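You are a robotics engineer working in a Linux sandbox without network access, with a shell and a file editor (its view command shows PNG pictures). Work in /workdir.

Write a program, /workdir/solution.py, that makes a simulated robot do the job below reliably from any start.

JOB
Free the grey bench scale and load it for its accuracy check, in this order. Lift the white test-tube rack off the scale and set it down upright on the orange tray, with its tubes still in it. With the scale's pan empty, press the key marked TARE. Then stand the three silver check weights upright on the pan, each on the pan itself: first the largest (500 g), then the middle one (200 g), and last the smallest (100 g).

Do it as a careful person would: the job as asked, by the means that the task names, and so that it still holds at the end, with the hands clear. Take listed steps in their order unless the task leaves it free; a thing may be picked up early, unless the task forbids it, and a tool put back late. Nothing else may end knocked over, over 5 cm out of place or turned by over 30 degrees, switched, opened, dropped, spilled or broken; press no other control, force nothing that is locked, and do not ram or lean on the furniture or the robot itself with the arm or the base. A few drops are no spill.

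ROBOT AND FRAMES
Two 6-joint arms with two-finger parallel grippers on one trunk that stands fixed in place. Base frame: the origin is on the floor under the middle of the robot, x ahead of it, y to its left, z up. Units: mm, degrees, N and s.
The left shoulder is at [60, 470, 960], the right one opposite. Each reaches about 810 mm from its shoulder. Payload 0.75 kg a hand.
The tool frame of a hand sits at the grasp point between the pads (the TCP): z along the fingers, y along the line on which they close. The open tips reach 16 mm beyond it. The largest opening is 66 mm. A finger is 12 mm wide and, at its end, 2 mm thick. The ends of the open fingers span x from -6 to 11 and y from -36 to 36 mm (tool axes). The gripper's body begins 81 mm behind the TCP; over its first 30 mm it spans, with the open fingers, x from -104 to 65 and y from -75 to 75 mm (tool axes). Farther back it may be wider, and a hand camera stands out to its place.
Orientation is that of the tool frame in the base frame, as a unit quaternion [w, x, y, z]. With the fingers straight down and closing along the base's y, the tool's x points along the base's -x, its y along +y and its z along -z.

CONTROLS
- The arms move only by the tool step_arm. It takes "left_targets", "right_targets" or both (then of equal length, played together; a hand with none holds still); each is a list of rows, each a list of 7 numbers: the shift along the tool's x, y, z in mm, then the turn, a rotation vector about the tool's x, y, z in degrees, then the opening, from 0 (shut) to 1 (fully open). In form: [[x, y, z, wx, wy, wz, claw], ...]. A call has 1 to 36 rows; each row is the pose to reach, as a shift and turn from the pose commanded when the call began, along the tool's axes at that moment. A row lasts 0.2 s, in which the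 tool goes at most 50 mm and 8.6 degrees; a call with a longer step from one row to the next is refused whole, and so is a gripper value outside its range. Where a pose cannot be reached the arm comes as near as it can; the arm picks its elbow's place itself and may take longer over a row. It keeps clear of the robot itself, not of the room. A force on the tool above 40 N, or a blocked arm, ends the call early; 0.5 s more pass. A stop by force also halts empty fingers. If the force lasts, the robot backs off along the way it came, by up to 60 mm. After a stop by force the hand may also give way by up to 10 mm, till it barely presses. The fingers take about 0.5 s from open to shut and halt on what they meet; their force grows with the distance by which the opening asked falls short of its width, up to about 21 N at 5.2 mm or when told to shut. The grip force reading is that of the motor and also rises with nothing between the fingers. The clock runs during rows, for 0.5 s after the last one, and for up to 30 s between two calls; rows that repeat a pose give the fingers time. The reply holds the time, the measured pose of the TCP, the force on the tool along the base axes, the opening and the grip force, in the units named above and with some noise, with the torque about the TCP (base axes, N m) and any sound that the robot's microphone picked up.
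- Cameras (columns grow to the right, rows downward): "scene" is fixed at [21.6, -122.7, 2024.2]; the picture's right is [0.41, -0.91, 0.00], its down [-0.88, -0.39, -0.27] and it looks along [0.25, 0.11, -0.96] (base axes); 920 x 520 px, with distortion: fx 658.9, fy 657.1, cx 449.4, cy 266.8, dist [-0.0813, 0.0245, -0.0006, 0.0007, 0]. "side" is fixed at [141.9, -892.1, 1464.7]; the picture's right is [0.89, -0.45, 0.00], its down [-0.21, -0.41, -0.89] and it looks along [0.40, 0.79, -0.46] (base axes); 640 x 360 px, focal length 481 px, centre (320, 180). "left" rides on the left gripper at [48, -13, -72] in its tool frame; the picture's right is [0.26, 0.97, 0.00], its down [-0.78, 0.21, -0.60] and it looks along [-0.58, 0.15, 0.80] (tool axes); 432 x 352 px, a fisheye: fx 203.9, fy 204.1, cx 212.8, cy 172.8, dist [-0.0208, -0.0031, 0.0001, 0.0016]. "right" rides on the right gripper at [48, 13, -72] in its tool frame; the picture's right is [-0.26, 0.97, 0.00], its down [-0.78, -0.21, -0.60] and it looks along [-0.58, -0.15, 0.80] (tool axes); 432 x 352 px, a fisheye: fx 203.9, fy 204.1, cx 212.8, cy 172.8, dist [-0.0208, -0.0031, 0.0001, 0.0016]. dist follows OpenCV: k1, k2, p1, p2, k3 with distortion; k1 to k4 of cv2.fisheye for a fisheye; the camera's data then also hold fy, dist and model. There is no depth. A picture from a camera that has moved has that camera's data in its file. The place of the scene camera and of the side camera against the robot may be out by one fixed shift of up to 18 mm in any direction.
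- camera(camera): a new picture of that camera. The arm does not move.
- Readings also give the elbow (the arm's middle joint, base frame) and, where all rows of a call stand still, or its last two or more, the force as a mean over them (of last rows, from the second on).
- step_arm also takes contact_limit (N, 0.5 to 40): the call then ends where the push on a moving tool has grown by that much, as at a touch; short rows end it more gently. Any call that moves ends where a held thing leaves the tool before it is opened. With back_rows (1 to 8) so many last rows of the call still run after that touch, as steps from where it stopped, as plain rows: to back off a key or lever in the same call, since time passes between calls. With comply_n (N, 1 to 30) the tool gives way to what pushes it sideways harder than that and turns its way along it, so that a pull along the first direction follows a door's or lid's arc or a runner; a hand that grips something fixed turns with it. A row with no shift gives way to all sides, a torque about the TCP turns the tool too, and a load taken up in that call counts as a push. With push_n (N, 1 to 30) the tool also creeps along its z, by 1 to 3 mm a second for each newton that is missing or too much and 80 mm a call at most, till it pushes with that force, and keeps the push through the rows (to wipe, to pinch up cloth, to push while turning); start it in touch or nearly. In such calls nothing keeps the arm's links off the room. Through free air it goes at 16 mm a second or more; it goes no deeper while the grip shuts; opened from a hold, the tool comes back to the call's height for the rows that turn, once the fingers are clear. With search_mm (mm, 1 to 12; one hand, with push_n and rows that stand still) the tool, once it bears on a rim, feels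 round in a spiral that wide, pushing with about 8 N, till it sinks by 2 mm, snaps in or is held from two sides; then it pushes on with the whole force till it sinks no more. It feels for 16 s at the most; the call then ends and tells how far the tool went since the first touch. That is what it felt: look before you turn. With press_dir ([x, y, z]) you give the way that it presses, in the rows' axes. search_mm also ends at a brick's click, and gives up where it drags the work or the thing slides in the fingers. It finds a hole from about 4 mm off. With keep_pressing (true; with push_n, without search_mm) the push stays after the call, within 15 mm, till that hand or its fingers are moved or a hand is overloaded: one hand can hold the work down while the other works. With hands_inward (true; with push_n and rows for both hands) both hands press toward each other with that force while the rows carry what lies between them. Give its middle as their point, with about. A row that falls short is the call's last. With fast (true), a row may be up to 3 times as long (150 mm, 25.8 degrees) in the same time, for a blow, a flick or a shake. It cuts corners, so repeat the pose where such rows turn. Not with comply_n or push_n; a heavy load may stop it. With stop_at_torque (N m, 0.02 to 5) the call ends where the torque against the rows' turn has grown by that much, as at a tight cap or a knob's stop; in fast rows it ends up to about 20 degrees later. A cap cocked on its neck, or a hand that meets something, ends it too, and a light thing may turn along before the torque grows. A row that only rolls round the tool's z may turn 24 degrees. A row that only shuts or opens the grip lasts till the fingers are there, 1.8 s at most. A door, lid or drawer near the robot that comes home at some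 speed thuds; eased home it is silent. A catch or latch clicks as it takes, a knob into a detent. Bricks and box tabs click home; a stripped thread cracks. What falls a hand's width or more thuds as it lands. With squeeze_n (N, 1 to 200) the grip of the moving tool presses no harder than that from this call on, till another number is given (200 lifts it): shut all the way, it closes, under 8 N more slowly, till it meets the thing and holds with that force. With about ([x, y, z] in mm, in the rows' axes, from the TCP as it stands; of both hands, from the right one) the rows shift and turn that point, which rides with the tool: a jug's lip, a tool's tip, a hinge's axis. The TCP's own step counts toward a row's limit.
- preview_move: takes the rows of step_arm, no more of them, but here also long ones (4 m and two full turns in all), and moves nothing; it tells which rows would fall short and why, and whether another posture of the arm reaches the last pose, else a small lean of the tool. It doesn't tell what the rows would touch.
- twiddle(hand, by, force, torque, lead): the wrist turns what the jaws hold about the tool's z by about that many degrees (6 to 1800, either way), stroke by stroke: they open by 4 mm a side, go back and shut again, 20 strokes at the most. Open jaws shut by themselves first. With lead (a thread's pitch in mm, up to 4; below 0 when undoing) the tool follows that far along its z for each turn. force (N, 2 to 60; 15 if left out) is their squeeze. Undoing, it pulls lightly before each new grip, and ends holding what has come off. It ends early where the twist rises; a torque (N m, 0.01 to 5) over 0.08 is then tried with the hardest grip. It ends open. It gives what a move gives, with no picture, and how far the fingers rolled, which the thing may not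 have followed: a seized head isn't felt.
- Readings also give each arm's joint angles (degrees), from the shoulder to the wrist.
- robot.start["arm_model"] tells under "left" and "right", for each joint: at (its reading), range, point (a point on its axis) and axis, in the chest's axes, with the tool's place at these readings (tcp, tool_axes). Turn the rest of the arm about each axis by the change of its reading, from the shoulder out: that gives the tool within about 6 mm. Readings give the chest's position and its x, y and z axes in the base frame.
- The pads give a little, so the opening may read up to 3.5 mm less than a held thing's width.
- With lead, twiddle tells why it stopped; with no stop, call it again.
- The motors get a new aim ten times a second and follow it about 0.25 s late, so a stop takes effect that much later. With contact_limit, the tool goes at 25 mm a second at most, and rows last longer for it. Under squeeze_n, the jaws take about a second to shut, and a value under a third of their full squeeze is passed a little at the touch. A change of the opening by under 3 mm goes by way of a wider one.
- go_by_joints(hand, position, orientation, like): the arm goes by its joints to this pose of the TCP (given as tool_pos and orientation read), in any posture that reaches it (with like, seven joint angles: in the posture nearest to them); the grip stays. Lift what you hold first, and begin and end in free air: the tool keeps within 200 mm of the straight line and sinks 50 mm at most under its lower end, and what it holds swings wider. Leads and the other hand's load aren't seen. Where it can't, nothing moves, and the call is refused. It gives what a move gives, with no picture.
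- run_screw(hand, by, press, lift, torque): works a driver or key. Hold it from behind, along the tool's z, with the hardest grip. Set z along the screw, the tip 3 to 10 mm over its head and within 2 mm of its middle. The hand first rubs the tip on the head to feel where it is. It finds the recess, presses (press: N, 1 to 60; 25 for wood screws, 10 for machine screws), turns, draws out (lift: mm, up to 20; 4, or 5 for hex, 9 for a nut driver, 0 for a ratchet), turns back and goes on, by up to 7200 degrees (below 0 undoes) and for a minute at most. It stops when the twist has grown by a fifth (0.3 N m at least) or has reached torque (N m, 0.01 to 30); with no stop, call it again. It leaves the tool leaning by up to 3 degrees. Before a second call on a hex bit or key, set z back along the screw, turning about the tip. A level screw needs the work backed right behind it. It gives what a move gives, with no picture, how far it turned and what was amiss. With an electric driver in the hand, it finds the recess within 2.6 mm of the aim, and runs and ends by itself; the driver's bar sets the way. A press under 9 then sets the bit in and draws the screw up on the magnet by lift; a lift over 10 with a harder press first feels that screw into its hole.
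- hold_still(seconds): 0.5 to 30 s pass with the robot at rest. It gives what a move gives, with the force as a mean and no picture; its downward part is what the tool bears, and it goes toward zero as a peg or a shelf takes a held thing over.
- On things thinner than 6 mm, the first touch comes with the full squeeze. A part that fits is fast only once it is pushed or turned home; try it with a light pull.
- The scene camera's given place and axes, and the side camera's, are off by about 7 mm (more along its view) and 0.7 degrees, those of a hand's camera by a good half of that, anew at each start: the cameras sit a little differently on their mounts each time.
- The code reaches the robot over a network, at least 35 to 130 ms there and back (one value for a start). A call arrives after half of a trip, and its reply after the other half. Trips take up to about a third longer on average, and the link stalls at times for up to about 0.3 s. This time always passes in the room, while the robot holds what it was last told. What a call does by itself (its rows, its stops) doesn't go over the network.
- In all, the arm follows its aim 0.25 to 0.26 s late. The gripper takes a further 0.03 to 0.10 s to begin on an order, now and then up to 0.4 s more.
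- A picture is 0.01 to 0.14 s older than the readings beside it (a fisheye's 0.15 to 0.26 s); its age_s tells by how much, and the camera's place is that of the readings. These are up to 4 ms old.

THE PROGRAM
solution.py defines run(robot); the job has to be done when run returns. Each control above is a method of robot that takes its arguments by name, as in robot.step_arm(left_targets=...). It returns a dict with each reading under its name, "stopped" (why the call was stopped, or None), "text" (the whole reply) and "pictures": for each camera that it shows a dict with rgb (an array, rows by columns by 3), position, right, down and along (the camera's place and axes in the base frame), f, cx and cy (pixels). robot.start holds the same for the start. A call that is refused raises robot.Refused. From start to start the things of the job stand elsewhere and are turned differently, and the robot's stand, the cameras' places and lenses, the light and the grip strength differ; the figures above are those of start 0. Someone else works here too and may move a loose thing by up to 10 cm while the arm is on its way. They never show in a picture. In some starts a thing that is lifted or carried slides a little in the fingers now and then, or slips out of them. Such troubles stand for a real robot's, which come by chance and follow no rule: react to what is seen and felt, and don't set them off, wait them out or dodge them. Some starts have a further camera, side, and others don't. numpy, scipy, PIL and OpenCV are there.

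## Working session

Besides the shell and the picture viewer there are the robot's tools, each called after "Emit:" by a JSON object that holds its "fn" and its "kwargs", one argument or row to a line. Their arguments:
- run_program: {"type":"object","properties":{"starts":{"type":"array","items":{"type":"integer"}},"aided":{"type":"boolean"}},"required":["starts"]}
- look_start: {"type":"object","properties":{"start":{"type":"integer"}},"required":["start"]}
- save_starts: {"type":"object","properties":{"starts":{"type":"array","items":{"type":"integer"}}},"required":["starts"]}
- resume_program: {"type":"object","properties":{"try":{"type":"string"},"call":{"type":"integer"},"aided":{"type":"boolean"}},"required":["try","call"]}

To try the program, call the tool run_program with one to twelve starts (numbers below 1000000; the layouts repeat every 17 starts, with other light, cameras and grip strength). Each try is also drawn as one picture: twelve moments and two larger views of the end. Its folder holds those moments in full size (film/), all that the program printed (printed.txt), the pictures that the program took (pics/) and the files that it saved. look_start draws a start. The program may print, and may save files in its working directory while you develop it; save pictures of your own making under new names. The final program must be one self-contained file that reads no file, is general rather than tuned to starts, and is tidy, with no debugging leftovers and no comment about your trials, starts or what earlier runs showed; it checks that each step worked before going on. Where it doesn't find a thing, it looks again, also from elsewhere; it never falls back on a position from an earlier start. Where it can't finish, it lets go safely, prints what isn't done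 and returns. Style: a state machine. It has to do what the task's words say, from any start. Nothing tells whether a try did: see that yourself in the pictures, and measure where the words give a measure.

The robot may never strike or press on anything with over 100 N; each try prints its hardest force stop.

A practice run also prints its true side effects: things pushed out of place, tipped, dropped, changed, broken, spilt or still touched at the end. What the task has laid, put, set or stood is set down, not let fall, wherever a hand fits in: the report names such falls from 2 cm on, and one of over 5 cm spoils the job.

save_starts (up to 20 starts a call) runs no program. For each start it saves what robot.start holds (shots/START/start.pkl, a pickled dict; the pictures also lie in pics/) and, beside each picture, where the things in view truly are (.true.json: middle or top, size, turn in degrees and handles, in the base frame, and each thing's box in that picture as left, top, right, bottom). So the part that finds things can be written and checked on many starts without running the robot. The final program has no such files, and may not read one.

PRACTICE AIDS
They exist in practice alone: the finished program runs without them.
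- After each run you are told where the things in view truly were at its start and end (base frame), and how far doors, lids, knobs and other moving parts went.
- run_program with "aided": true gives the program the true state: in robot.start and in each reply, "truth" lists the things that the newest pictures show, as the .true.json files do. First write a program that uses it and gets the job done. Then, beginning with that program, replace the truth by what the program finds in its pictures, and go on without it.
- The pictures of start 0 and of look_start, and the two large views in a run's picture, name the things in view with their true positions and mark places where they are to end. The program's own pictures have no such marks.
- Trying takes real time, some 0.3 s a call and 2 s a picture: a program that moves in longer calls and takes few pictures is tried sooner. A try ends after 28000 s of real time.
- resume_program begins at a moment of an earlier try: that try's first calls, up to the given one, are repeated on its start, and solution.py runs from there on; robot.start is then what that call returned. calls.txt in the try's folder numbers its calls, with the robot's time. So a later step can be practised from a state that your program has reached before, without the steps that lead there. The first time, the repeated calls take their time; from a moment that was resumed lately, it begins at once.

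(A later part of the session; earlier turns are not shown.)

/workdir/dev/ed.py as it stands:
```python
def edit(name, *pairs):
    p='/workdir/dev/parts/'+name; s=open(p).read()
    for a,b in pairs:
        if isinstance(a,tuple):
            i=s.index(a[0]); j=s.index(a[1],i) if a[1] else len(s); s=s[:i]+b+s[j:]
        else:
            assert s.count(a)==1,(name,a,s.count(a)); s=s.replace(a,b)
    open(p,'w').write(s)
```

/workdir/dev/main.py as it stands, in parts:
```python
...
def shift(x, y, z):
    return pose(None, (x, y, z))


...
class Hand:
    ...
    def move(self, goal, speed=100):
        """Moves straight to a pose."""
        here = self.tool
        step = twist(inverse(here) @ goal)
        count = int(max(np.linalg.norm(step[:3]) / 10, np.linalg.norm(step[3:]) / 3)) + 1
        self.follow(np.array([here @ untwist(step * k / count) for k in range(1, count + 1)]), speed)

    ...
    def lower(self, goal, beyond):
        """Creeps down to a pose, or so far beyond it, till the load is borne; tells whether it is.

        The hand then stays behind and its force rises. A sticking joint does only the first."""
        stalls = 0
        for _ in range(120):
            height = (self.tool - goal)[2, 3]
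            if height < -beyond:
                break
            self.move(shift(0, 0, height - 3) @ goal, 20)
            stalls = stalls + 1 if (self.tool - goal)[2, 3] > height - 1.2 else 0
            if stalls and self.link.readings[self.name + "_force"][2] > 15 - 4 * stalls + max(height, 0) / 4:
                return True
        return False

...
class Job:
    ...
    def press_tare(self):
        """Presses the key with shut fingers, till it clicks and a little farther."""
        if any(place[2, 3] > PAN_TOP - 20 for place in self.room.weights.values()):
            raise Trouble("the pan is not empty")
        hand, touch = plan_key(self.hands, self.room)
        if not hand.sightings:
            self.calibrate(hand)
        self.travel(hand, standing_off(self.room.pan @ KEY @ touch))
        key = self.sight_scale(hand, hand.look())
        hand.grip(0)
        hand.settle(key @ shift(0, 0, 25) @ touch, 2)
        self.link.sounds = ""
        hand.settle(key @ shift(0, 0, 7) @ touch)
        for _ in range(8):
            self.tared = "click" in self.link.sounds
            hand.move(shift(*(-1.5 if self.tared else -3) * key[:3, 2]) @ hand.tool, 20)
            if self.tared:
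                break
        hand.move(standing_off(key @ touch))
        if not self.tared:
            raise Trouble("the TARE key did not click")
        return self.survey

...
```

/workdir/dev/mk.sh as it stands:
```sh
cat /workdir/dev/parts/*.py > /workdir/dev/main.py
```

```bash
cd /workdir/dev; sed -n 1,147p parts/e_hand.py
```

```text
# ---------------------------------------------------------------- moving a hand

STAGE = 60.0  # how far a load is carried between checks of the grip


class Trouble(Exception):
    """A step did not work."""


class Link:
    """The robot, the newest readings that it gave, and the sounds that it has heard."""

    def __init__(self, robot):
        self.robot, self.readings, self.sounds = robot, robot.start, ""

    def step(self, name, rows):
        """Plays rows on one arm; tells why they ended early, if they did."""
        try:
            self.readings = self.robot.step_arm(**{name + "_targets": rows})
        except self.robot.Refused as refusal:
            raise Trouble(f"a move of the {name} hand was refused: {refusal}") from refusal
        self.sounds += str(self.readings.get("heard") or "")
        return "fell short" if "out of reach" in self.readings["text"] else self.readings["stopped"]

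    def picture(self, camera):
        return self.robot.camera(camera=camera)["pictures"][camera]


@dataclass
class Load:
    """What a hand holds."""

    name: str
    block: tuple  # two corners of the block that it fills
    held: np.ndarray  # its pose in the tool frame
    refuge: np.ndarray  # a pose in which it can be put down if all else fails
    troubles: int = 0


class Hand:
    """One arm with its gripper and camera. Its poses are the readings, corrected by what it has seen."""

    def __init__(self, link, name):
        self.link, self.name = link, name
        start = link.robot.start
        self.base = np.add(start["chest position"], start["arm_model"][name]["point"][1])
        self.shoulder = self.base  # where the arm stands as the scene camera has it
        self.bias = np.zeros(6)  # true joint angles less their readings
        self.sightings = {}
        self.glance = None  # the joints at the last picture
        self.load = None
        self.opening = FULL_OPENING  # how far the fingers were last opened
        self.aim, self.claw, self.sag = self.joints, 1.0, JOINT_SAG
        self.stated_mount = inverse(reading_pose(start, name)) @ View(start["pictures"][name]).pose
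        self.mount, self.mount_quality = calibrate_mount(start["pictures"][name], self.stated_mount, self.width)

    @property
    def joints(self):
        """The joint readings, refined by the finer reading of the tool's pose."""
        mirror = np.array([-1, 1, 1, -1, 1, -1]) if self.name == "left" else 1
        coarse = np.delete(self.link.readings[self.name + "_joint angles"], 2) * mirror
        fine = backward(self.base, reading_pose(self.link.readings, self.name))
        return fine if np.abs(fine - coarse).max() < 2 else coarse

    @property
    def width(self):
        return self.link.readings[self.name + "_grip_width"]

    @property
    def tool(self):
        return forward(self.shoulder, self.joints + self.bias)[0]

    def points(self):
        """Points all over the hand and its load, in the tool frame."""
        points = hand_points(self.width)
        return np.r_[points, apply(self.load.held, block_points(*self.load.block, 35))] if self.load else points

    def solve(self, tool):
        """The joint readings at which the tool is at a pose."""
        return backward(self.shoulder, tool) - self.bias

    def send(self, aims, claws):
        """Plays joint aims as rows."""
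        while len(aims):
            steps = inverse(forward(self.base, self.aim)[0]) @ forward(self.base, np.array(aims[:36]))[0]
            rows = [[*map(float, twist(step)), float(claw)] for step, claw in zip(steps, claws)]
            rows = list(itertools.takewhile(lambda row: np.linalg.norm(row[3:6]) < 160, rows))
            stopped = self.link.step(self.name, rows)
            self.aim, self.claw = aims[len(rows) - 1], rows[-1][6]
            aims, claws = aims[len(rows):], claws[len(rows):]
            if stopped or np.abs(self.joints - self.aim - self.sag).max() > 8:
                self.aim = self.joints - self.sag
                raise Trouble(f"the {self.name} hand {stopped or 'stayed behind'}")

    def follow(self, tools, speed):
        """Moves through tool poses at so many mm a second, leading each joint by its friction and sag."""
        path = np.vstack([self.joints, self.solve(tools)])
        if np.isnan(path).any():
            raise Trouble(f"the {self.name} hand cannot reach that far")
        trail = path[0] - self.aim
        self.sag = np.clip(self.sag, trail - 1.3 * JOINT_FRICTION, trail + 1.3 * JOINT_FRICTION)
        low, high = np.minimum(trail, self.sag - JOINT_FRICTION), np.maximum(trail, self.sag + JOINT_FRICTION)
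        lengths = [max(distance, 6.5 * angle) + 1e-6 for distance, angle in map(gap, [self.tool, *tools], tools)]
        way = np.r_[0, np.cumsum(lengths)]
        phase = np.linspace(0, 1, int(way[-1] * 1.5 / (0.2 * speed)) + 2)
        eased = way[-1] * phase ** 2 * (3 - 2 * phase)
        path = np.stack([np.interp(eased, way, column) for column in path.T], 1)
        aims = []
        for last, q in zip(path, path[1:]):
            trail = np.clip(trail - 1.2 * (q - last), low, high)
            aims.append(np.clip(q - trail, *(JOINT_RANGE + [1, -1]).T))
        self.send(aims + aims[-1:], [self.claw] * len(path))

    def carry(self, tools, speed):
        """Follows tool poses in short stages, and halts if the load slips."""
        width = self.width
        way = np.cumsum([gap(a, b)[0] for a, b in zip([self.tool, *tools], tools)]) // STAGE
        for stage in np.unique(way):
            self.follow(tools[way == stage], speed)
            if abs(self.width - width) > 3:
                raise Trouble(f"the load of the {self.name} hand slipped")

    def move(self, goal, speed=100):
        """Moves straight to a pose."""
        here = self.tool
        step = twist(inverse(here) @ goal)
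        count = int(max(np.linalg.norm(step[:3]) / 10, np.linalg.norm(step[3:]) / 3)) + 1
        self.follow(np.array([here @ untwist(step * k / count) for k in range(1, count + 1)]), speed)

    def settle(self, goal, tolerance=1.0, speed=60):
        """Moves to a pose and corrects what the soft joints leave over."""
        for _ in range(6):
            self.move(goal, speed)
            distance, angle = gap(self.tool, goal)
            if distance < tolerance and angle < tolerance:
                break

    def grip(self, opening, rows=3):
        """Opens or shuts the fingers to so many mm."""
        self.opening = opening or self.opening
        if self.claw == opening / FULL_OPENING:
            return
        claws = np.linspace(self.claw, opening / FULL_OPENING, rows + 1)[1:]
        self.send([self.aim] * (rows + 2), [*claws, claws[-1], claws[-1]])
```

```bash
cd /workdir/dev; sed -n 1,446p parts/r_job.py
```

```text
# ---------------------------------------------------------------- the job

PINCHED_WIDTH = 42.5
TUBE_WIDTH = 34.5  # fingers that shut closer than this have slipped off the rack onto a tube
EMPTY_WIDTH = 5.0
EXACT = [3, 3, 1.5, 0.6, 0.6, 0.8]  # spreads of poses that the hands learn from
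ONLY_LEVEL = [500, 500, 1.5, 0.6, 0.6, 100]
MAX_TROUBLES = 12  # in any one step of the job
MAX_STATES = 300


class Job:
    """The state machine. Each state is a method that gives the next one, or raises Trouble."""

    def __init__(self, robot):
        self.link = Link(robot)
        self.hands = [Hand(self.link, name) for name in ("left", "right")]
        self.room = Room()
        self.scene_error = None  # how far the scene camera's stated height is out
        self.backdrop = None  # the scene camera's view before the last load was taken up
        self.fallen = {}  # for each thing that has left a hand unbidden, the pose in which it was last held
        self.misses = []  # weights that a hand did not find where they had seemed to be
        self.pinch = None  # the grip on the rack while it is held
        self.goal = self.places = None  # where the load is to go, and where else it might
        self.placed = set()  # the things that a hand has set down, and has not taken up since
        self.tared = self.post_sought = False
        self.troubles = 0

    def run(self):
        state = self.survey
        for _ in range(MAX_STATES):
            try:
                state = state()
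            except (Trouble, ValueError) as trouble:
                print(f"{state.__name__}: {trouble}")
                self.troubles += 1
                state = self.recover
            if state == self.finish or self.troubles >= MAX_TROUBLES:
                break
        self.finish()

    def left_to_do(self):
        """The steps that are not done, in their order."""
        steps = {"rack": "rack" in self.placed and self.room.rack_on_tray(), "tare": self.tared}
        steps |= {size: size in self.placed and self.room.on_pan(size) for size in WEIGHTS}
        return [step for step, done in steps.items() if not done]

    def note_fallen(self, name, place):
        """Forgets where a thing is, except that it was last near a place."""
        self.fallen[name] = place
        self.placed.discard(name)
        self.room.weights.pop(name, None)
        if name == "rack":
            self.room.rack = None

    def note_placed(self, name):
        self.placed.add(name)
        self.fallen.pop(name, None)
        self.troubles = max(self.troubles - MAX_TROUBLES // 2, 0)

    # -- moving about

    @property
    def holder(self):
        return next((hand for hand in self.hands if hand.load), None)

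    def other(self, hand):
        return self.hands[hand is self.hands[0]]

    def go(self, hand, goal, speed=200, without=()):
        """Moves a hand to a stance, round the things and the other hand."""
        solids = self.room.solids((*without, hand.load and hand.load.name))
        solids += [block_planes(self.other(hand).tool, *block) for block in (*HAND_BLOCKS, FINGER_BLOCK)]
        (hand.carry if hand.load else hand.follow)(route(hand, goal, solids, self.room.hazard), speed)

    def park(self, hand):
        """Takes an empty hand out to its own side."""
        rest = from_polar(hand, np.array([280, 85 * np.sign(hand.base[1]), 1170, 0, 15, 0]))
        if not hand.load and gap(hand.tool, rest)[0] > 60:
            self.go(hand, rest)
            hand.grip(FULL_OPENING)

    def travel(self, hand, goal, speed=200, without=()):
        self.park(self.other(hand))
        self.go(hand, goal, speed, without)

    def look_at(self, hands, place, distance, heading=0, zoom=1):
        """Brings one of some hands to see a place; gives the hand and its view."""
        hand, tool = plan_look(hands, self.room, place, distance, heading)
        hand.grip(FULL_OPENING)
        self.travel(hand, tool)
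        return hand, hand.look(zoom)

    def let_go(self, hand, distance):
        """Opens the fingers and draws them back."""
        hand.load = None
        hand.grip(hand.opening)
        hand.move(hand.tool @ shift(0, 0, -distance), 50)

    def back_off(self, hand):
        """Frees a hand whose fingers are set for work, by drawing it back along them."""
        if hand.claw < 1:
            with contextlib.suppress(Trouble):
                self.let_go(hand, 60)

    def empty_hands(self):
        """Sets down what is held, in its refuge if that can be reached, and takes the hands away."""
        for hand in self.hands:
            if hand.load:
                with contextlib.suppress(Trouble, ValueError):
                    self.go(hand, shift(0, 0, 20) @ hand.load.refuge @ inverse(hand.load.held), 80)
                with contextlib.suppress(Trouble):
                    hand.lower(hand.tool, 240)
            self.back_off(hand)
            with contextlib.suppress(Trouble, ValueError):
                self.park(hand)

    # -- looking over the bench

    def scene_view(self):
        """The scene camera's view, less what a hand with a load hides of it."""
        view = View(self.link.picture("scene"), zoom=2)
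        if self.scene_error is None:
            tray = locate_tray(view, [20, 20, 20, 0.01, 0.01, 5], self.room.tray)
            self.scene_error = None if tray is None else tray[2, 3] - TRAY_RIM
        view.pose = shift(0, 0, -(self.scene_error or 0)) @ view.pose
        if self.holder:
            self.holder.hide_in(view)
        return view

    def views(self, names):
        """Pictures of the bench: from the scene camera, then from the hands, first of where the named things were."""
        for hand in self.hands:
            self.park(hand)
        yield self.scene_view()
        yield self.scene_view()
        last_seen = {"rack": self.room.rack} | self.room.weights | self.fallen
        places = [last_seen[name][:3, 3] for name in sorted(names) if last_seen.get(name) is not None]
        x, y = (480, 0) if self.room.pan is None else self.room.pan[:2, 3]
        sweep = [(x + ahead, y + aside, BENCH + 30) for aside in (-290, 290, -480, 520) for ahead in (-90, 100)]
        for place in [*places, (x, y, PAN_TOP), *sweep]:
            try:
                view = self.look_at(self.hands, place, 260, zoom=2)[1]
            except Trouble:
                continue
            yield view

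    def see_scale(self, view):
        """Notes the scale and the bench's edge, which stay where they are; tells whether they are known."""
        room = self.room
        if room.pan is None:
            pan = locate_scale(view, shift(450, 0, PAN_TOP + KEY[2, 3]), WHOLE_BENCH, LEVEL)
            room.pan = None if pan is None else level(*pan[:2, 3], PAN_TOP, yaw_of(pan))
        if room.pan is not None and room.front is None:
            room.front = locate_front(view, room.pan)
        return room.front is not None

    def see_tray(self, view):
        """Notes the tray. One that the rack hides counts as seen while the rack stands within it."""
        room, hand = self.room, self.holder
        rack = hand.tool @ hand.load.held if hand else room.rack
        view.hide(block_points(*SCALE_BLOCK), room.pan, 0)
        if rack is not None:
            view.hide(block_points(*TUBES_BLOCK), rack, 6 if hand else 0)
        tray = locate_tray(view, LEVEL, room.tray)
        if tray is not None:
            room.tray = on_bench(tray)
        return tray is not None or not hand and room.rack_on_tray()

    def see_rack(self, view):
        """Notes the rack, on the pan or lower down. A pose known from near by is kept if this view agrees with it."""
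        room = self.room
        if room.rack is not None:
            rack = sight_rack(view, [levelled(room.rack)], (150, 150))
            if rack is not None and np.less(gap(rack, levelled(room.rack)), (28, 6)).all():
                return True
        decks = PAN_TOP + RACK_HEIGHT, TRAY_FLOOR + RACK_HEIGHT
        rack = sight_rack(view, [shift(*room.pan[:2, 3], z) for z in decks], (300, 750))
        if view.fisheye and "rack" in self.fallen:
            guess = level(*self.fallen["rack"][:2, 3], np.mean(decks), yaw_of(self.fallen["rack"]))
            rack = search_rack(view, guess, guess[:3, 3])
        if rack is not None:
            room.rack = rack
        return rack is not None

    def see_weights(self, view, sizes):
        """Notes those of some weights that a view shows, and gives their names."""
        room, found = self.room, set()

        def seek(frames, misses):
            for size, place in sight_weights(view, frames, misses).items():
                room.weights[size] = place
                view.hide(block_points(*weight_block(size)), place, 0)
                found.add(size)

        near = lattice(np.arange(-14, 15, 2), np.arange(-14, 15, 2), [0]).reshape(-1, 3)
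        seek({size: moved(room.weights[size], near) for size in sizes if size in self.placed}, [])
        view.hide(block_points(*TUBES_BLOCK), room.rack, 0)
        for size in room.weights.keys() - sizes:
            view.hide(block_points(*weight_block(size)), room.weights[size], 0)
        seek({size: self.fallen_poses(view, size) for size in sizes if size in self.fallen}, self.misses)
        view.hide(block_points(*SCALE_BLOCK), room.pan, 0)
        standing = moved(np.eye(4), room.bench_points(2.5))
        seek({size: standing for size in sizes if size not in self.placed | found}, self.misses)
        return found

    def fallen_poses(self, view, size):
        """The poses that a fallen weight may have: on the bench or the pan nearby, where the scene has changed."""
        feet = np.r_[self.room.bench_points(3), self.room.pan_points(3)]
        feet = feet[np.linalg.norm((feet - self.fallen[size][:3, 3])[:, :2], axis=1) < 350]
        if self.backdrop and not view.fisheye:
            change = cv2.blur(np.abs(cv2.GaussianBlur(view.grey - self.backdrop.grey, (0, 0), 1.5)), (11, 11))
            feet = feet[view.sample(change, view.pixels(feet + [0, 0, WEIGHTS[size][0] / 2])) > 8]
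        attitudes = np.array([np.eye(4)] + [lying(size, yaw) for yaw in range(0, 360, 15)])
        return moved(attitudes[:, None], feet).reshape(-1, 4, 4)

    # -- the states

    def survey(self):
        """Finds the scale, the rack and the tray."""
        missing = {"scale", "rack", "tray"}
        for view in self.views(missing):
            for name, see in (("scale", self.see_scale), ("rack", self.see_rack), ("tray", self.see_tray)):
                if name in missing and (name == "scale" or "scale" not in missing) and see(view):
                    missing.remove(name)
            if not missing:
                return self.find_weights
        raise Trouble("not found: " + ", ".join(sorted(missing)))

    def find_weights(self):
        """Looks for all the weights, till those on the pan and the one whose turn it is are found."""
        unseen = list(WEIGHTS)
        missing = WEIGHTS.keys() & {*self.placed, *self.left_to_do()[:1]}
        for view in self.views(missing):
            for size in self.see_weights(view, unseen):
                unseen.remove(size)
                missing.discard(size)
            if not missing:
                if not self.fallen and not view.fisheye:
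                    self.backdrop = view
                return self.choose
            if not self.post_sought:
                return self.find_post
        for size in self.room.weights.keys() & unseen:
            self.note_fallen(size, self.room.weights[size])
        self.misses.clear()
        raise Trouble("weights not found: " + ", ".join(sorted(missing)))

    def find_post(self):
        """Has a hand look where the frame behind the bench ends, for a weight may stand in the recess beside it."""
        room, self.post_sought = self.room, True
        button = np.array([room.front + BENCH_DEPTH - 34, room.pan[1, 3] - 200, BENCH + 290])
        hand = min(self.hands, key=lambda hand: abs(hand.shoulder[1] - button[1]))
        if not hand.sightings:
            self.calibrate(hand)
        bearing = polar(hand, shift(*button))[1]
        self.travel(hand, from_polar(hand, np.array([360, bearing, button[2] + 70, 0, 65, 0])))
        room.post = locate_post(hand.look(), button)
        return self.find_weights

    def choose(self):
        """Goes to the first step that is not done."""
        steps = self.left_to_do()
        if not steps:
            return self.finish
        if steps[0] in WEIGHTS:
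            return self.take_weight if steps[0] in self.room.weights else self.find_weights
        return self.take_rack if steps[0] == "rack" else self.press_tare

    def sight_scale(self, hand, view):
        """The pose of the TARE key in a hand's view, from which the hand also learns its errors."""
        key = self.room.pan @ KEY
        pan = locate_scale(view, key, (100, 100), [10, 10, 10, 4, 4, 4])
        if pan is None:
            raise Trouble(f"the {hand.name} hand does not see the scale's keys")
        return hand.learn("key" if "scale" in hand.sightings else "scale", pan @ KEY, key, [2, 2, 1.5, 0.6, 1, 0.5])

    def calibrate(self, hand):
        """Has a hand look at the scale's panel, and so learn where it truly is."""
        middle = apply(self.room.pan @ KEY, [25, 72, 0])
        self.sight_scale(*self.look_at([hand], middle, 210, (0, 40, -40)[self.troubles % 3]))

    def sight_tray(self, hand):
        """Has a hand look at the tray, which the scene camera may see only in part, and learn its errors from it."""
        room, known = self.room, self.room.tray
        _, view = self.look_at([hand], known[:3, 3], 280, (0, 40, -40)[self.troubles % 3])
        tray = locate_tray(view, [10, 10, 10, 4, 4, 4], known)
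        self.park(hand)
        if tray is None:
            raise Trouble(f"the {hand.name} hand does not see the tray")
        room.tray = on_bench(tray)
        seen = self.see_tray(self.scene_view())
        if seen and np.greater(gap(room.tray, known), (5, 2)).any():
            raise Trouble("the tray is not where it seemed")
        hand.learn("tray", tray, room.tray, EXACT if seen else ONLY_LEVEL)

    def view_rack(self, hand):
        """A hand's view, less what the other hand hides of it."""
        view, other = hand.look(), self.other(hand)
        if other.load:
            other.hide_in(view)
        return view

    def pinch_rack(self, hand, grip, refuge):
        """Guides a hand by its pictures onto one end of the rack and shuts it; False if the rack is elsewhere."""
        room, tool, known = self.room, pinch(*grip), self.room.rack
        hand.grip(PINCH_OPENING)
        self.travel(hand, vantage(hand, shift(0, 0, 30) @ known @ tool @ shift(20, 0, -60)))
        for height, lean, rise in ((62, 6, 18), (25, 3, 9)):
            view = self.view_rack(hand)
            rack = locate_rack(view, [room.rack], lean, rise)
            if rack is None:
                rack = search_rack(view, room.rack, hand.tool[:3, 3])
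            if rack is None:
                raise Trouble("the rack is no longer where it was")
            if np.greater(gap(rack, room.rack), (35, 9)).any():
                room.rack = rack
                self.troubles += 1
                return False
            if "rack" not in self.fallen:
                rack = hand.learn(f"rack {height}", rack, known, EXACT if gap(rack, known)[0] < 10 else ONLY_LEVEL)
            room.rack = rack
            hand.settle(rack @ tool @ shift(0, 0, -height), 1.5, 40)
        for height in (6, -4, -PINCH_DEPTH):
            rack = track_rack(self.view_rack(hand), room.rack, hand.tool)
            if rack is None or gap(rack, room.rack)[0] > 12:
                raise Trouble("the rack was lost from sight")
            room.rack = rack
            (hand.settle if height > -PINCH_DEPTH else hand.move)(rack @ tool @ shift(0, 0, -height), speed=35)
        hand.grip(0, 4)
        if abs(hand.width - PINCHED_WIDTH) > 4:
            raise Trouble(f"the fingers shut to {hand.width:.0f} mm, which is not the rack's end")
        self.placed.discard("rack")
        hand.load, self.pinch = Load("rack", RACK_BLOCK, inverse(hand.tool) @ room.rack, refuge), grip
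        return True

    def check_rack(self, hand):
        """Sees how the rack lies in the hand now, or hangs on a tube that the fingers have caught; gives the view."""
        if hand.width < EMPTY_WIDTH:
            raise Trouble("the rack is no longer in the hand")
        view, guess = hand.look(), hand.tool @ hand.load.held
        rack = track_rack(view, guess, hand.tool) if hand.width > TUBE_WIDTH else None
        if rack is None:
            rack = search_rack(view, shift(0, 0, -20) @ guess, hand.tool[:3, 3])
        if rack is None:
            rack = sight_rack(self.scene_view(), [shift(*guess[:2, 3], PAN_TOP + RACK_HEIGHT)], (200, 200))
        if rack is None:
            raise Trouble("the rack is not seen in the hand")
        hand.load.held, self.room.rack = inverse(hand.tool) @ rack, rack
        return view

    def lift_rack(self, hand, height):
        """Levels the rack with its deck at a height, and does so again if it has only sagged in the fingers."""
        lifted = level(*self.room.rack[:2, 3], height, yaw_of(self.room.rack))
        hand.settle(lifted @ inverse(hand.load.held), 2.5, 40)
        self.check_rack(hand)
        if hand.width > TUBE_WIDTH:
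            hand.settle(lifted @ inverse(hand.load.held), 2.5, 40)

    def take_rack(self):
        """Has the hands that will move the rack learn their errors, then pinches one of its ends and lifts it."""
        legs = plan_rack(self.hands, self.room)
        hand, grip, _ = legs[0]
        if "tray" not in legs[-1][0].sightings:
            self.sight_tray(legs[-1][0])
            return self.take_rack
        if "scale" not in hand.sightings:
            self.calibrate(hand)
            return self.take_rack
        if not self.pinch_rack(hand, grip, levelled(self.room.rack)):
            return self.take_rack
        self.lift_rack(hand, apply(self.room.rack, block_points(*RACK_BLOCK))[:, 2].max() + 20)
        return self.carry_rack

    def carry_rack(self):
        """Takes the rack to the tray, or to where the other hand can take it over."""
        hand = self.holder
        self.check_rack(hand)
        if hand.width < TUBE_WIDTH and self.room.bears_rack():
            self.let_go(hand, 60)
        elif hand.width < TUBE_WIDTH and gap(self.room.rack, hand.load.refuge)[0] < STAGE:
            self.empty_hands()
        if not hand.load:
            raise Trouble("the fingers held only a tube")
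        legs = plan_rack(self.hands, self.room, (hand, self.pinch))
        self.goal, target = legs[-1], legs[0][2]
        if len(legs) == 1:
            self.travel(hand, shift(0, 0, 45) @ target @ inverse(hand.load.held), 100)
            return self.set_rack
        if gap(target, self.room.rack)[0] < 10:
            return self.pass_rack
        self.travel(hand, target @ inverse(hand.load.held), 100)
        return self.carry_rack

    def pass_rack(self):
        """Has the other hand pinch the free end of the rack before the first lets go."""
        giver = self.holder
        if not self.pinch_rack(*self.goal):
            return self.carry_rack
        self.let_go(giver, 38)
        giver.move(vantage(giver, shift(0, 0, 45) @ giver.tool))
        self.park(giver)
        self.lift_rack(self.holder, PASSING_HEIGHT)
        return self.carry_rack

    def set_rack(self):
        """Centres the rack over the tray by the hand's pictures, and lowers it till the tray bears it."""
        hand, room = self.holder, self.room
        known, bed = room.tray, inverse(room.tray) @ self.goal[2]
        seen = self.see_tray(self.scene_view())
        if np.greater(gap(room.tray, known), (10, 4)).any():
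            self.troubles += 1
            return self.carry_rack
        room.tray = known
        for height in (40, 18, 7):
            view = self.check_rack(hand)
            view.hide(block_points(*RACK_BLOCK), room.rack)
            for offsets in ([0], (0, -10, 10)):
                tray = track_tray(view, room.tray, offsets, [6, 6, 2, 0.5, 0.5, 0.7], 1 if seen else 2)[1]
                if tray is not None:
                    room.tray = on_bench(tray)
                    break
            if tray is None and height > 20 and not seen:
                return self.find_tray
            hand.settle(shift(0, 0, height) @ room.tray @ bed @ inverse(hand.load.held), 1.5, 40)
        if not hand.lower(room.tray @ bed @ inverse(hand.load.held), 17):
            raise Trouble("the tray was not felt under the rack")
        room.rack = hand.tool @ hand.load.held
        self.note_placed("rack")
        self.let_go(hand, 38)
        hand.move(vantage(hand, shift(0, 0, 50) @ hand.tool))
        room.rack = locate_rack(hand.look(), [room.rack], 4.5, 12)
        return self.survey

    def find_tray(self):
        """Holds the rack aside, for the scene camera to see where the tray is now."""
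        hand = self.holder
        aside = polar(hand, hand.tool)
        aside[1:3] = aside[1] - 55 * np.sign(hand.base[1]), PASSING_HEIGHT + 10
        self.travel(hand, from_polar(hand, aside), 100)
        self.see_tray(self.scene_view())
        self.troubles += 1
        return self.carry_rack
```

```bash
cd /workdir/dev; sed -n 514,700p parts/r_job.py; sed -n 180,260p parts/e_hand.py
```

```text
    def check_weight(self, hand):
        """Tells by the fingers' width whether the weight has newly slid down to its knob, and notes it."""
        load = hand.load
        diameter, height = WEIGHTS[load.name]
        if hand.width < EMPTY_WIDTH:
            raise Trouble(f"the {load.name} weight is no longer in the hand")
        slid = hand.width < diameter - 4.5 and girth(load.name, inverse(load.held)) == diameter
        if slid:
            load.held = inverse(hand.tool) @ shift(*apply(hand.tool, PADS) - [0, 0, 0.9 * height + 2])
            if not stands(self.places[0][0]):
                self.places = pan_places(self.room, load.name, self.reserved(load.name))
        return slid

    def carry_weight(self):
        """Takes the weight to just over the best of its places."""
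        hand = self.holder
        size = hand.load.name
        self.check_weight(hand)
        cost, self.goal = plan_spot(hand, self.room, size, inverse(hand.load.held), self.places, 5)
        if cost > 1000:
            raise Trouble(f"there is no room to set the {size} weight down")
        self.travel(hand, shift(0, 0, 36) @ self.goal, 100)
        return self.carry_weight if self.check_weight(hand) else self.set_weight

    def set_weight(self):
        """Lowers the weight till it is borne, which is early if it has slid in the fingers."""
        hand, room = self.holder, self.room
        size = hand.load.name
        hand.settle(shift(0, 0, 32) @ self.goal, 4)
        borne = hand.lower(self.goal, 17)
        if self.check_weight(hand):
            return self.carry_weight
        if not borne:
            raise Trouble(f"nothing was felt under the {size} weight")
        room.weights[size] = at_rest(self.goal @ hand.load.held)
        if room.on_pan(size):
            self.note_placed(size)
        self.let_go(hand, 35)
        hand.move(standing_off(self.goal))
        return self.survey

    def recover(self):
        """After a trouble: frees the empty hands, and goes on with what is still held."""
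        for hand in self.hands:
            if hand.load and hand.width < EMPTY_WIDTH:
                self.note_fallen(hand.load.name, hand.tool @ hand.load.held)
                hand.load = None
            if not hand.load:
                self.back_off(hand)
        if self.holder is None:
            return self.survey
        load = self.holder.load
        load.troubles += 1
        if load.troubles > 3:
            return self.start_over
        self.park(self.other(self.holder))
        return self.carry_rack if load.name == "rack" else self.carry_weight

    def start_over(self):
        """Puts down what is held, to take it anew."""
        self.empty_hands()
        return self.survey

    def finish(self):
        """Leaves the hands empty and out of the way, and tells how the job stands."""
        self.empty_hands()
        words = {"rack": "standing the rack on the tray", "tare": "pressing TARE",
                 **{size: f"standing the {size} weight on the pan" for size in WEIGHTS}}
        steps = self.left_to_do()
        print("Not done: " + ", ".join(words[step] for step in steps) if steps else "The scale is tared and loaded.")


def run(robot):
    Job(robot).run()
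    def learn(self, name, seen, known, spread):
        """Corrects the readings from a thing in the last picture, known to a spread; gives its pose after that."""
        relative = inverse(forward(self.shoulder, self.glance + self.bias)[0]) @ seen
        sightings = self.sightings | {name: (self.glance, relative, inverse(known), np.array(spread))}

        def misfit(v):
            shoulder = self.base + [*v[6:], 0]
            errors = [twist(reference @ forward(shoulder, joints + v[:6])[0] @ thing) / sigma
                      for joints, thing, reference, sigma in sightings.values()]
            astray = forward(self.base, self.glance + v[:6])[0] - forward(self.base, self.glance)[0]
            return np.concatenate(errors + [v / [1.5, 0.8, 0.8, 3, 2.5, 4, 15, 15], astray[:3, 3] / 7])

        fit = least_squares(misfit, np.r_[self.bias, (self.shoulder - self.base)[:2]], loss="soft_l1", f_scale=2)
        if np.abs(fit.fun).max() > 12:
            raise Trouble(f"what the {self.name} hand sees does not agree with its readings")
        self.sightings, self.bias, self.shoulder = sightings, fit.x[:6], self.base + [*fit.x[6:], 0]
        return forward(self.shoulder, self.glance + self.bias)[0] @ relative
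```

```bash
cd /workdir/dev; python - <<'EOF'
from ed import edit
edit('e_hand.py',
("""        stalls = 0
        for _ in range(120):
            height = (self.tool - goal)[2, 3]
            if height < -beyond:
                break
            self.move(shift(0, 0, height - 3) @ goal, 20)
            stalls = stalls + 1 if (self.tool - goal)[2, 3] > height - 1.2 else 0
            if stalls and self.link.readings[self.name + "_force"][2] > 15 - 4 * stalls + max(height, 0) / 4:
                return True
""",
"""        stalls, height = 0, (self.tool - goal)[2, 3]
        for _ in range(120):
            if height < -beyond:
                break
            self.move(shift(0, 0, height - 3) @ goal, 20)
            reached = (self.tool - goal)[2, 3]
            stalls, height = stalls + 1 if reached > height - 1.2 else 0, min(height, reached)
            if stalls and self.force[2] > max(15 - 4 * stalls, 0) + np.clip(height, 0, 20) / 2:
                return True
"""),
("""    @property
    def tool(self):
""",
"""    @property
    def force(self):
        return np.array(self.link.readings[self.name + "_force"])

    @property
    def tool(self):
"""))
edit('r_job.py',
("""        for _ in range(8):
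            self.tared = "click" in self.link.sounds
            hand.move(shift(*(-1.5 if self.tared else -3) * key[:3, 2]) @ hand.tool, 20)
            if self.tared:
                break
""",
"""        for _ in range(8):
            if "click" not in self.link.sounds:
                hand.move(shift(*-3 * key[:3, 2]) @ hand.tool, 20)
        self.tared = "click" in self.link.sounds
        for _ in range(2 if self.tared else 0):
            hand.move(shift(*-1.5 * key[:3, 2]) @ hand.tool, 20)
            if hand.force @ key[:3, 2] > 10:
                break
"""),
('"""Presses the key with shut fingers, till it clicks and a little farther."""','"""Presses the key with shut fingers, till it clicks and then till it is firmly home."""'))
EOF
cd /workdir; sh dev/mk.sh; cp dev/main.py dev/main_034.py; cp dev/main.py solution.py; python -c "import solution; print('ok')"; awk 'length>120' solution.py | wc -l; wc -l solution.py; diff dev/main_033.py solution.py
```

```text
ok
0
2026 solution.py
586a587,590
>     def force(self):
>         return np.array(self.link.readings[self.name + "_force"])
> 
>     @property
667c671
<         stalls = 0
---
>         stalls, height = 0, (self.tool - goal)[2, 3]
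669d672
<             height = (self.tool - goal)[2, 3]
673,674c676,678
<             stalls = stalls + 1 if (self.tool - goal)[2, 3] > height - 1.2 else 0
<             if stalls and self.link.readings[self.name + "_force"][2] > 15 - 4 * stalls + max(height, 0) / 4:
---
>             reached = (self.tool - goal)[2, 3]
>             stalls, height = stalls + 1 if reached > height - 1.2 else 0, min(height, reached)
>             if stalls and self.force[2] > max(15 - 4 * stalls, 0) + np.clip(height, 0, 20) / 2:
1880c1884
<         """Presses the key with shut fingers, till it clicks and a little farther."""
---
>         """Presses the key with shut fingers, till it clicks and then till it is firmly home."""
1893,1895c1897,1902
<             self.tared = "click" in self.link.sounds
<             hand.move(shift(*(-1.5 if self.tared else -3) * key[:3, 2]) @ hand.tool, 20)
<             if self.tared:
---
>             if "click" not in self.link.sounds:
>                 hand.move(shift(*-3 * key[:3, 2]) @ hand.tool, 20)
>         self.tared = "click" in self.link.sounds
>         for _ in range(2 if self.tared else 0):
>             hand.move(shift(*-1.5 * key[:3, 2]) @ hand.tool, 20)
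>             if hand.force @ key[:3, 2] > 10:
```

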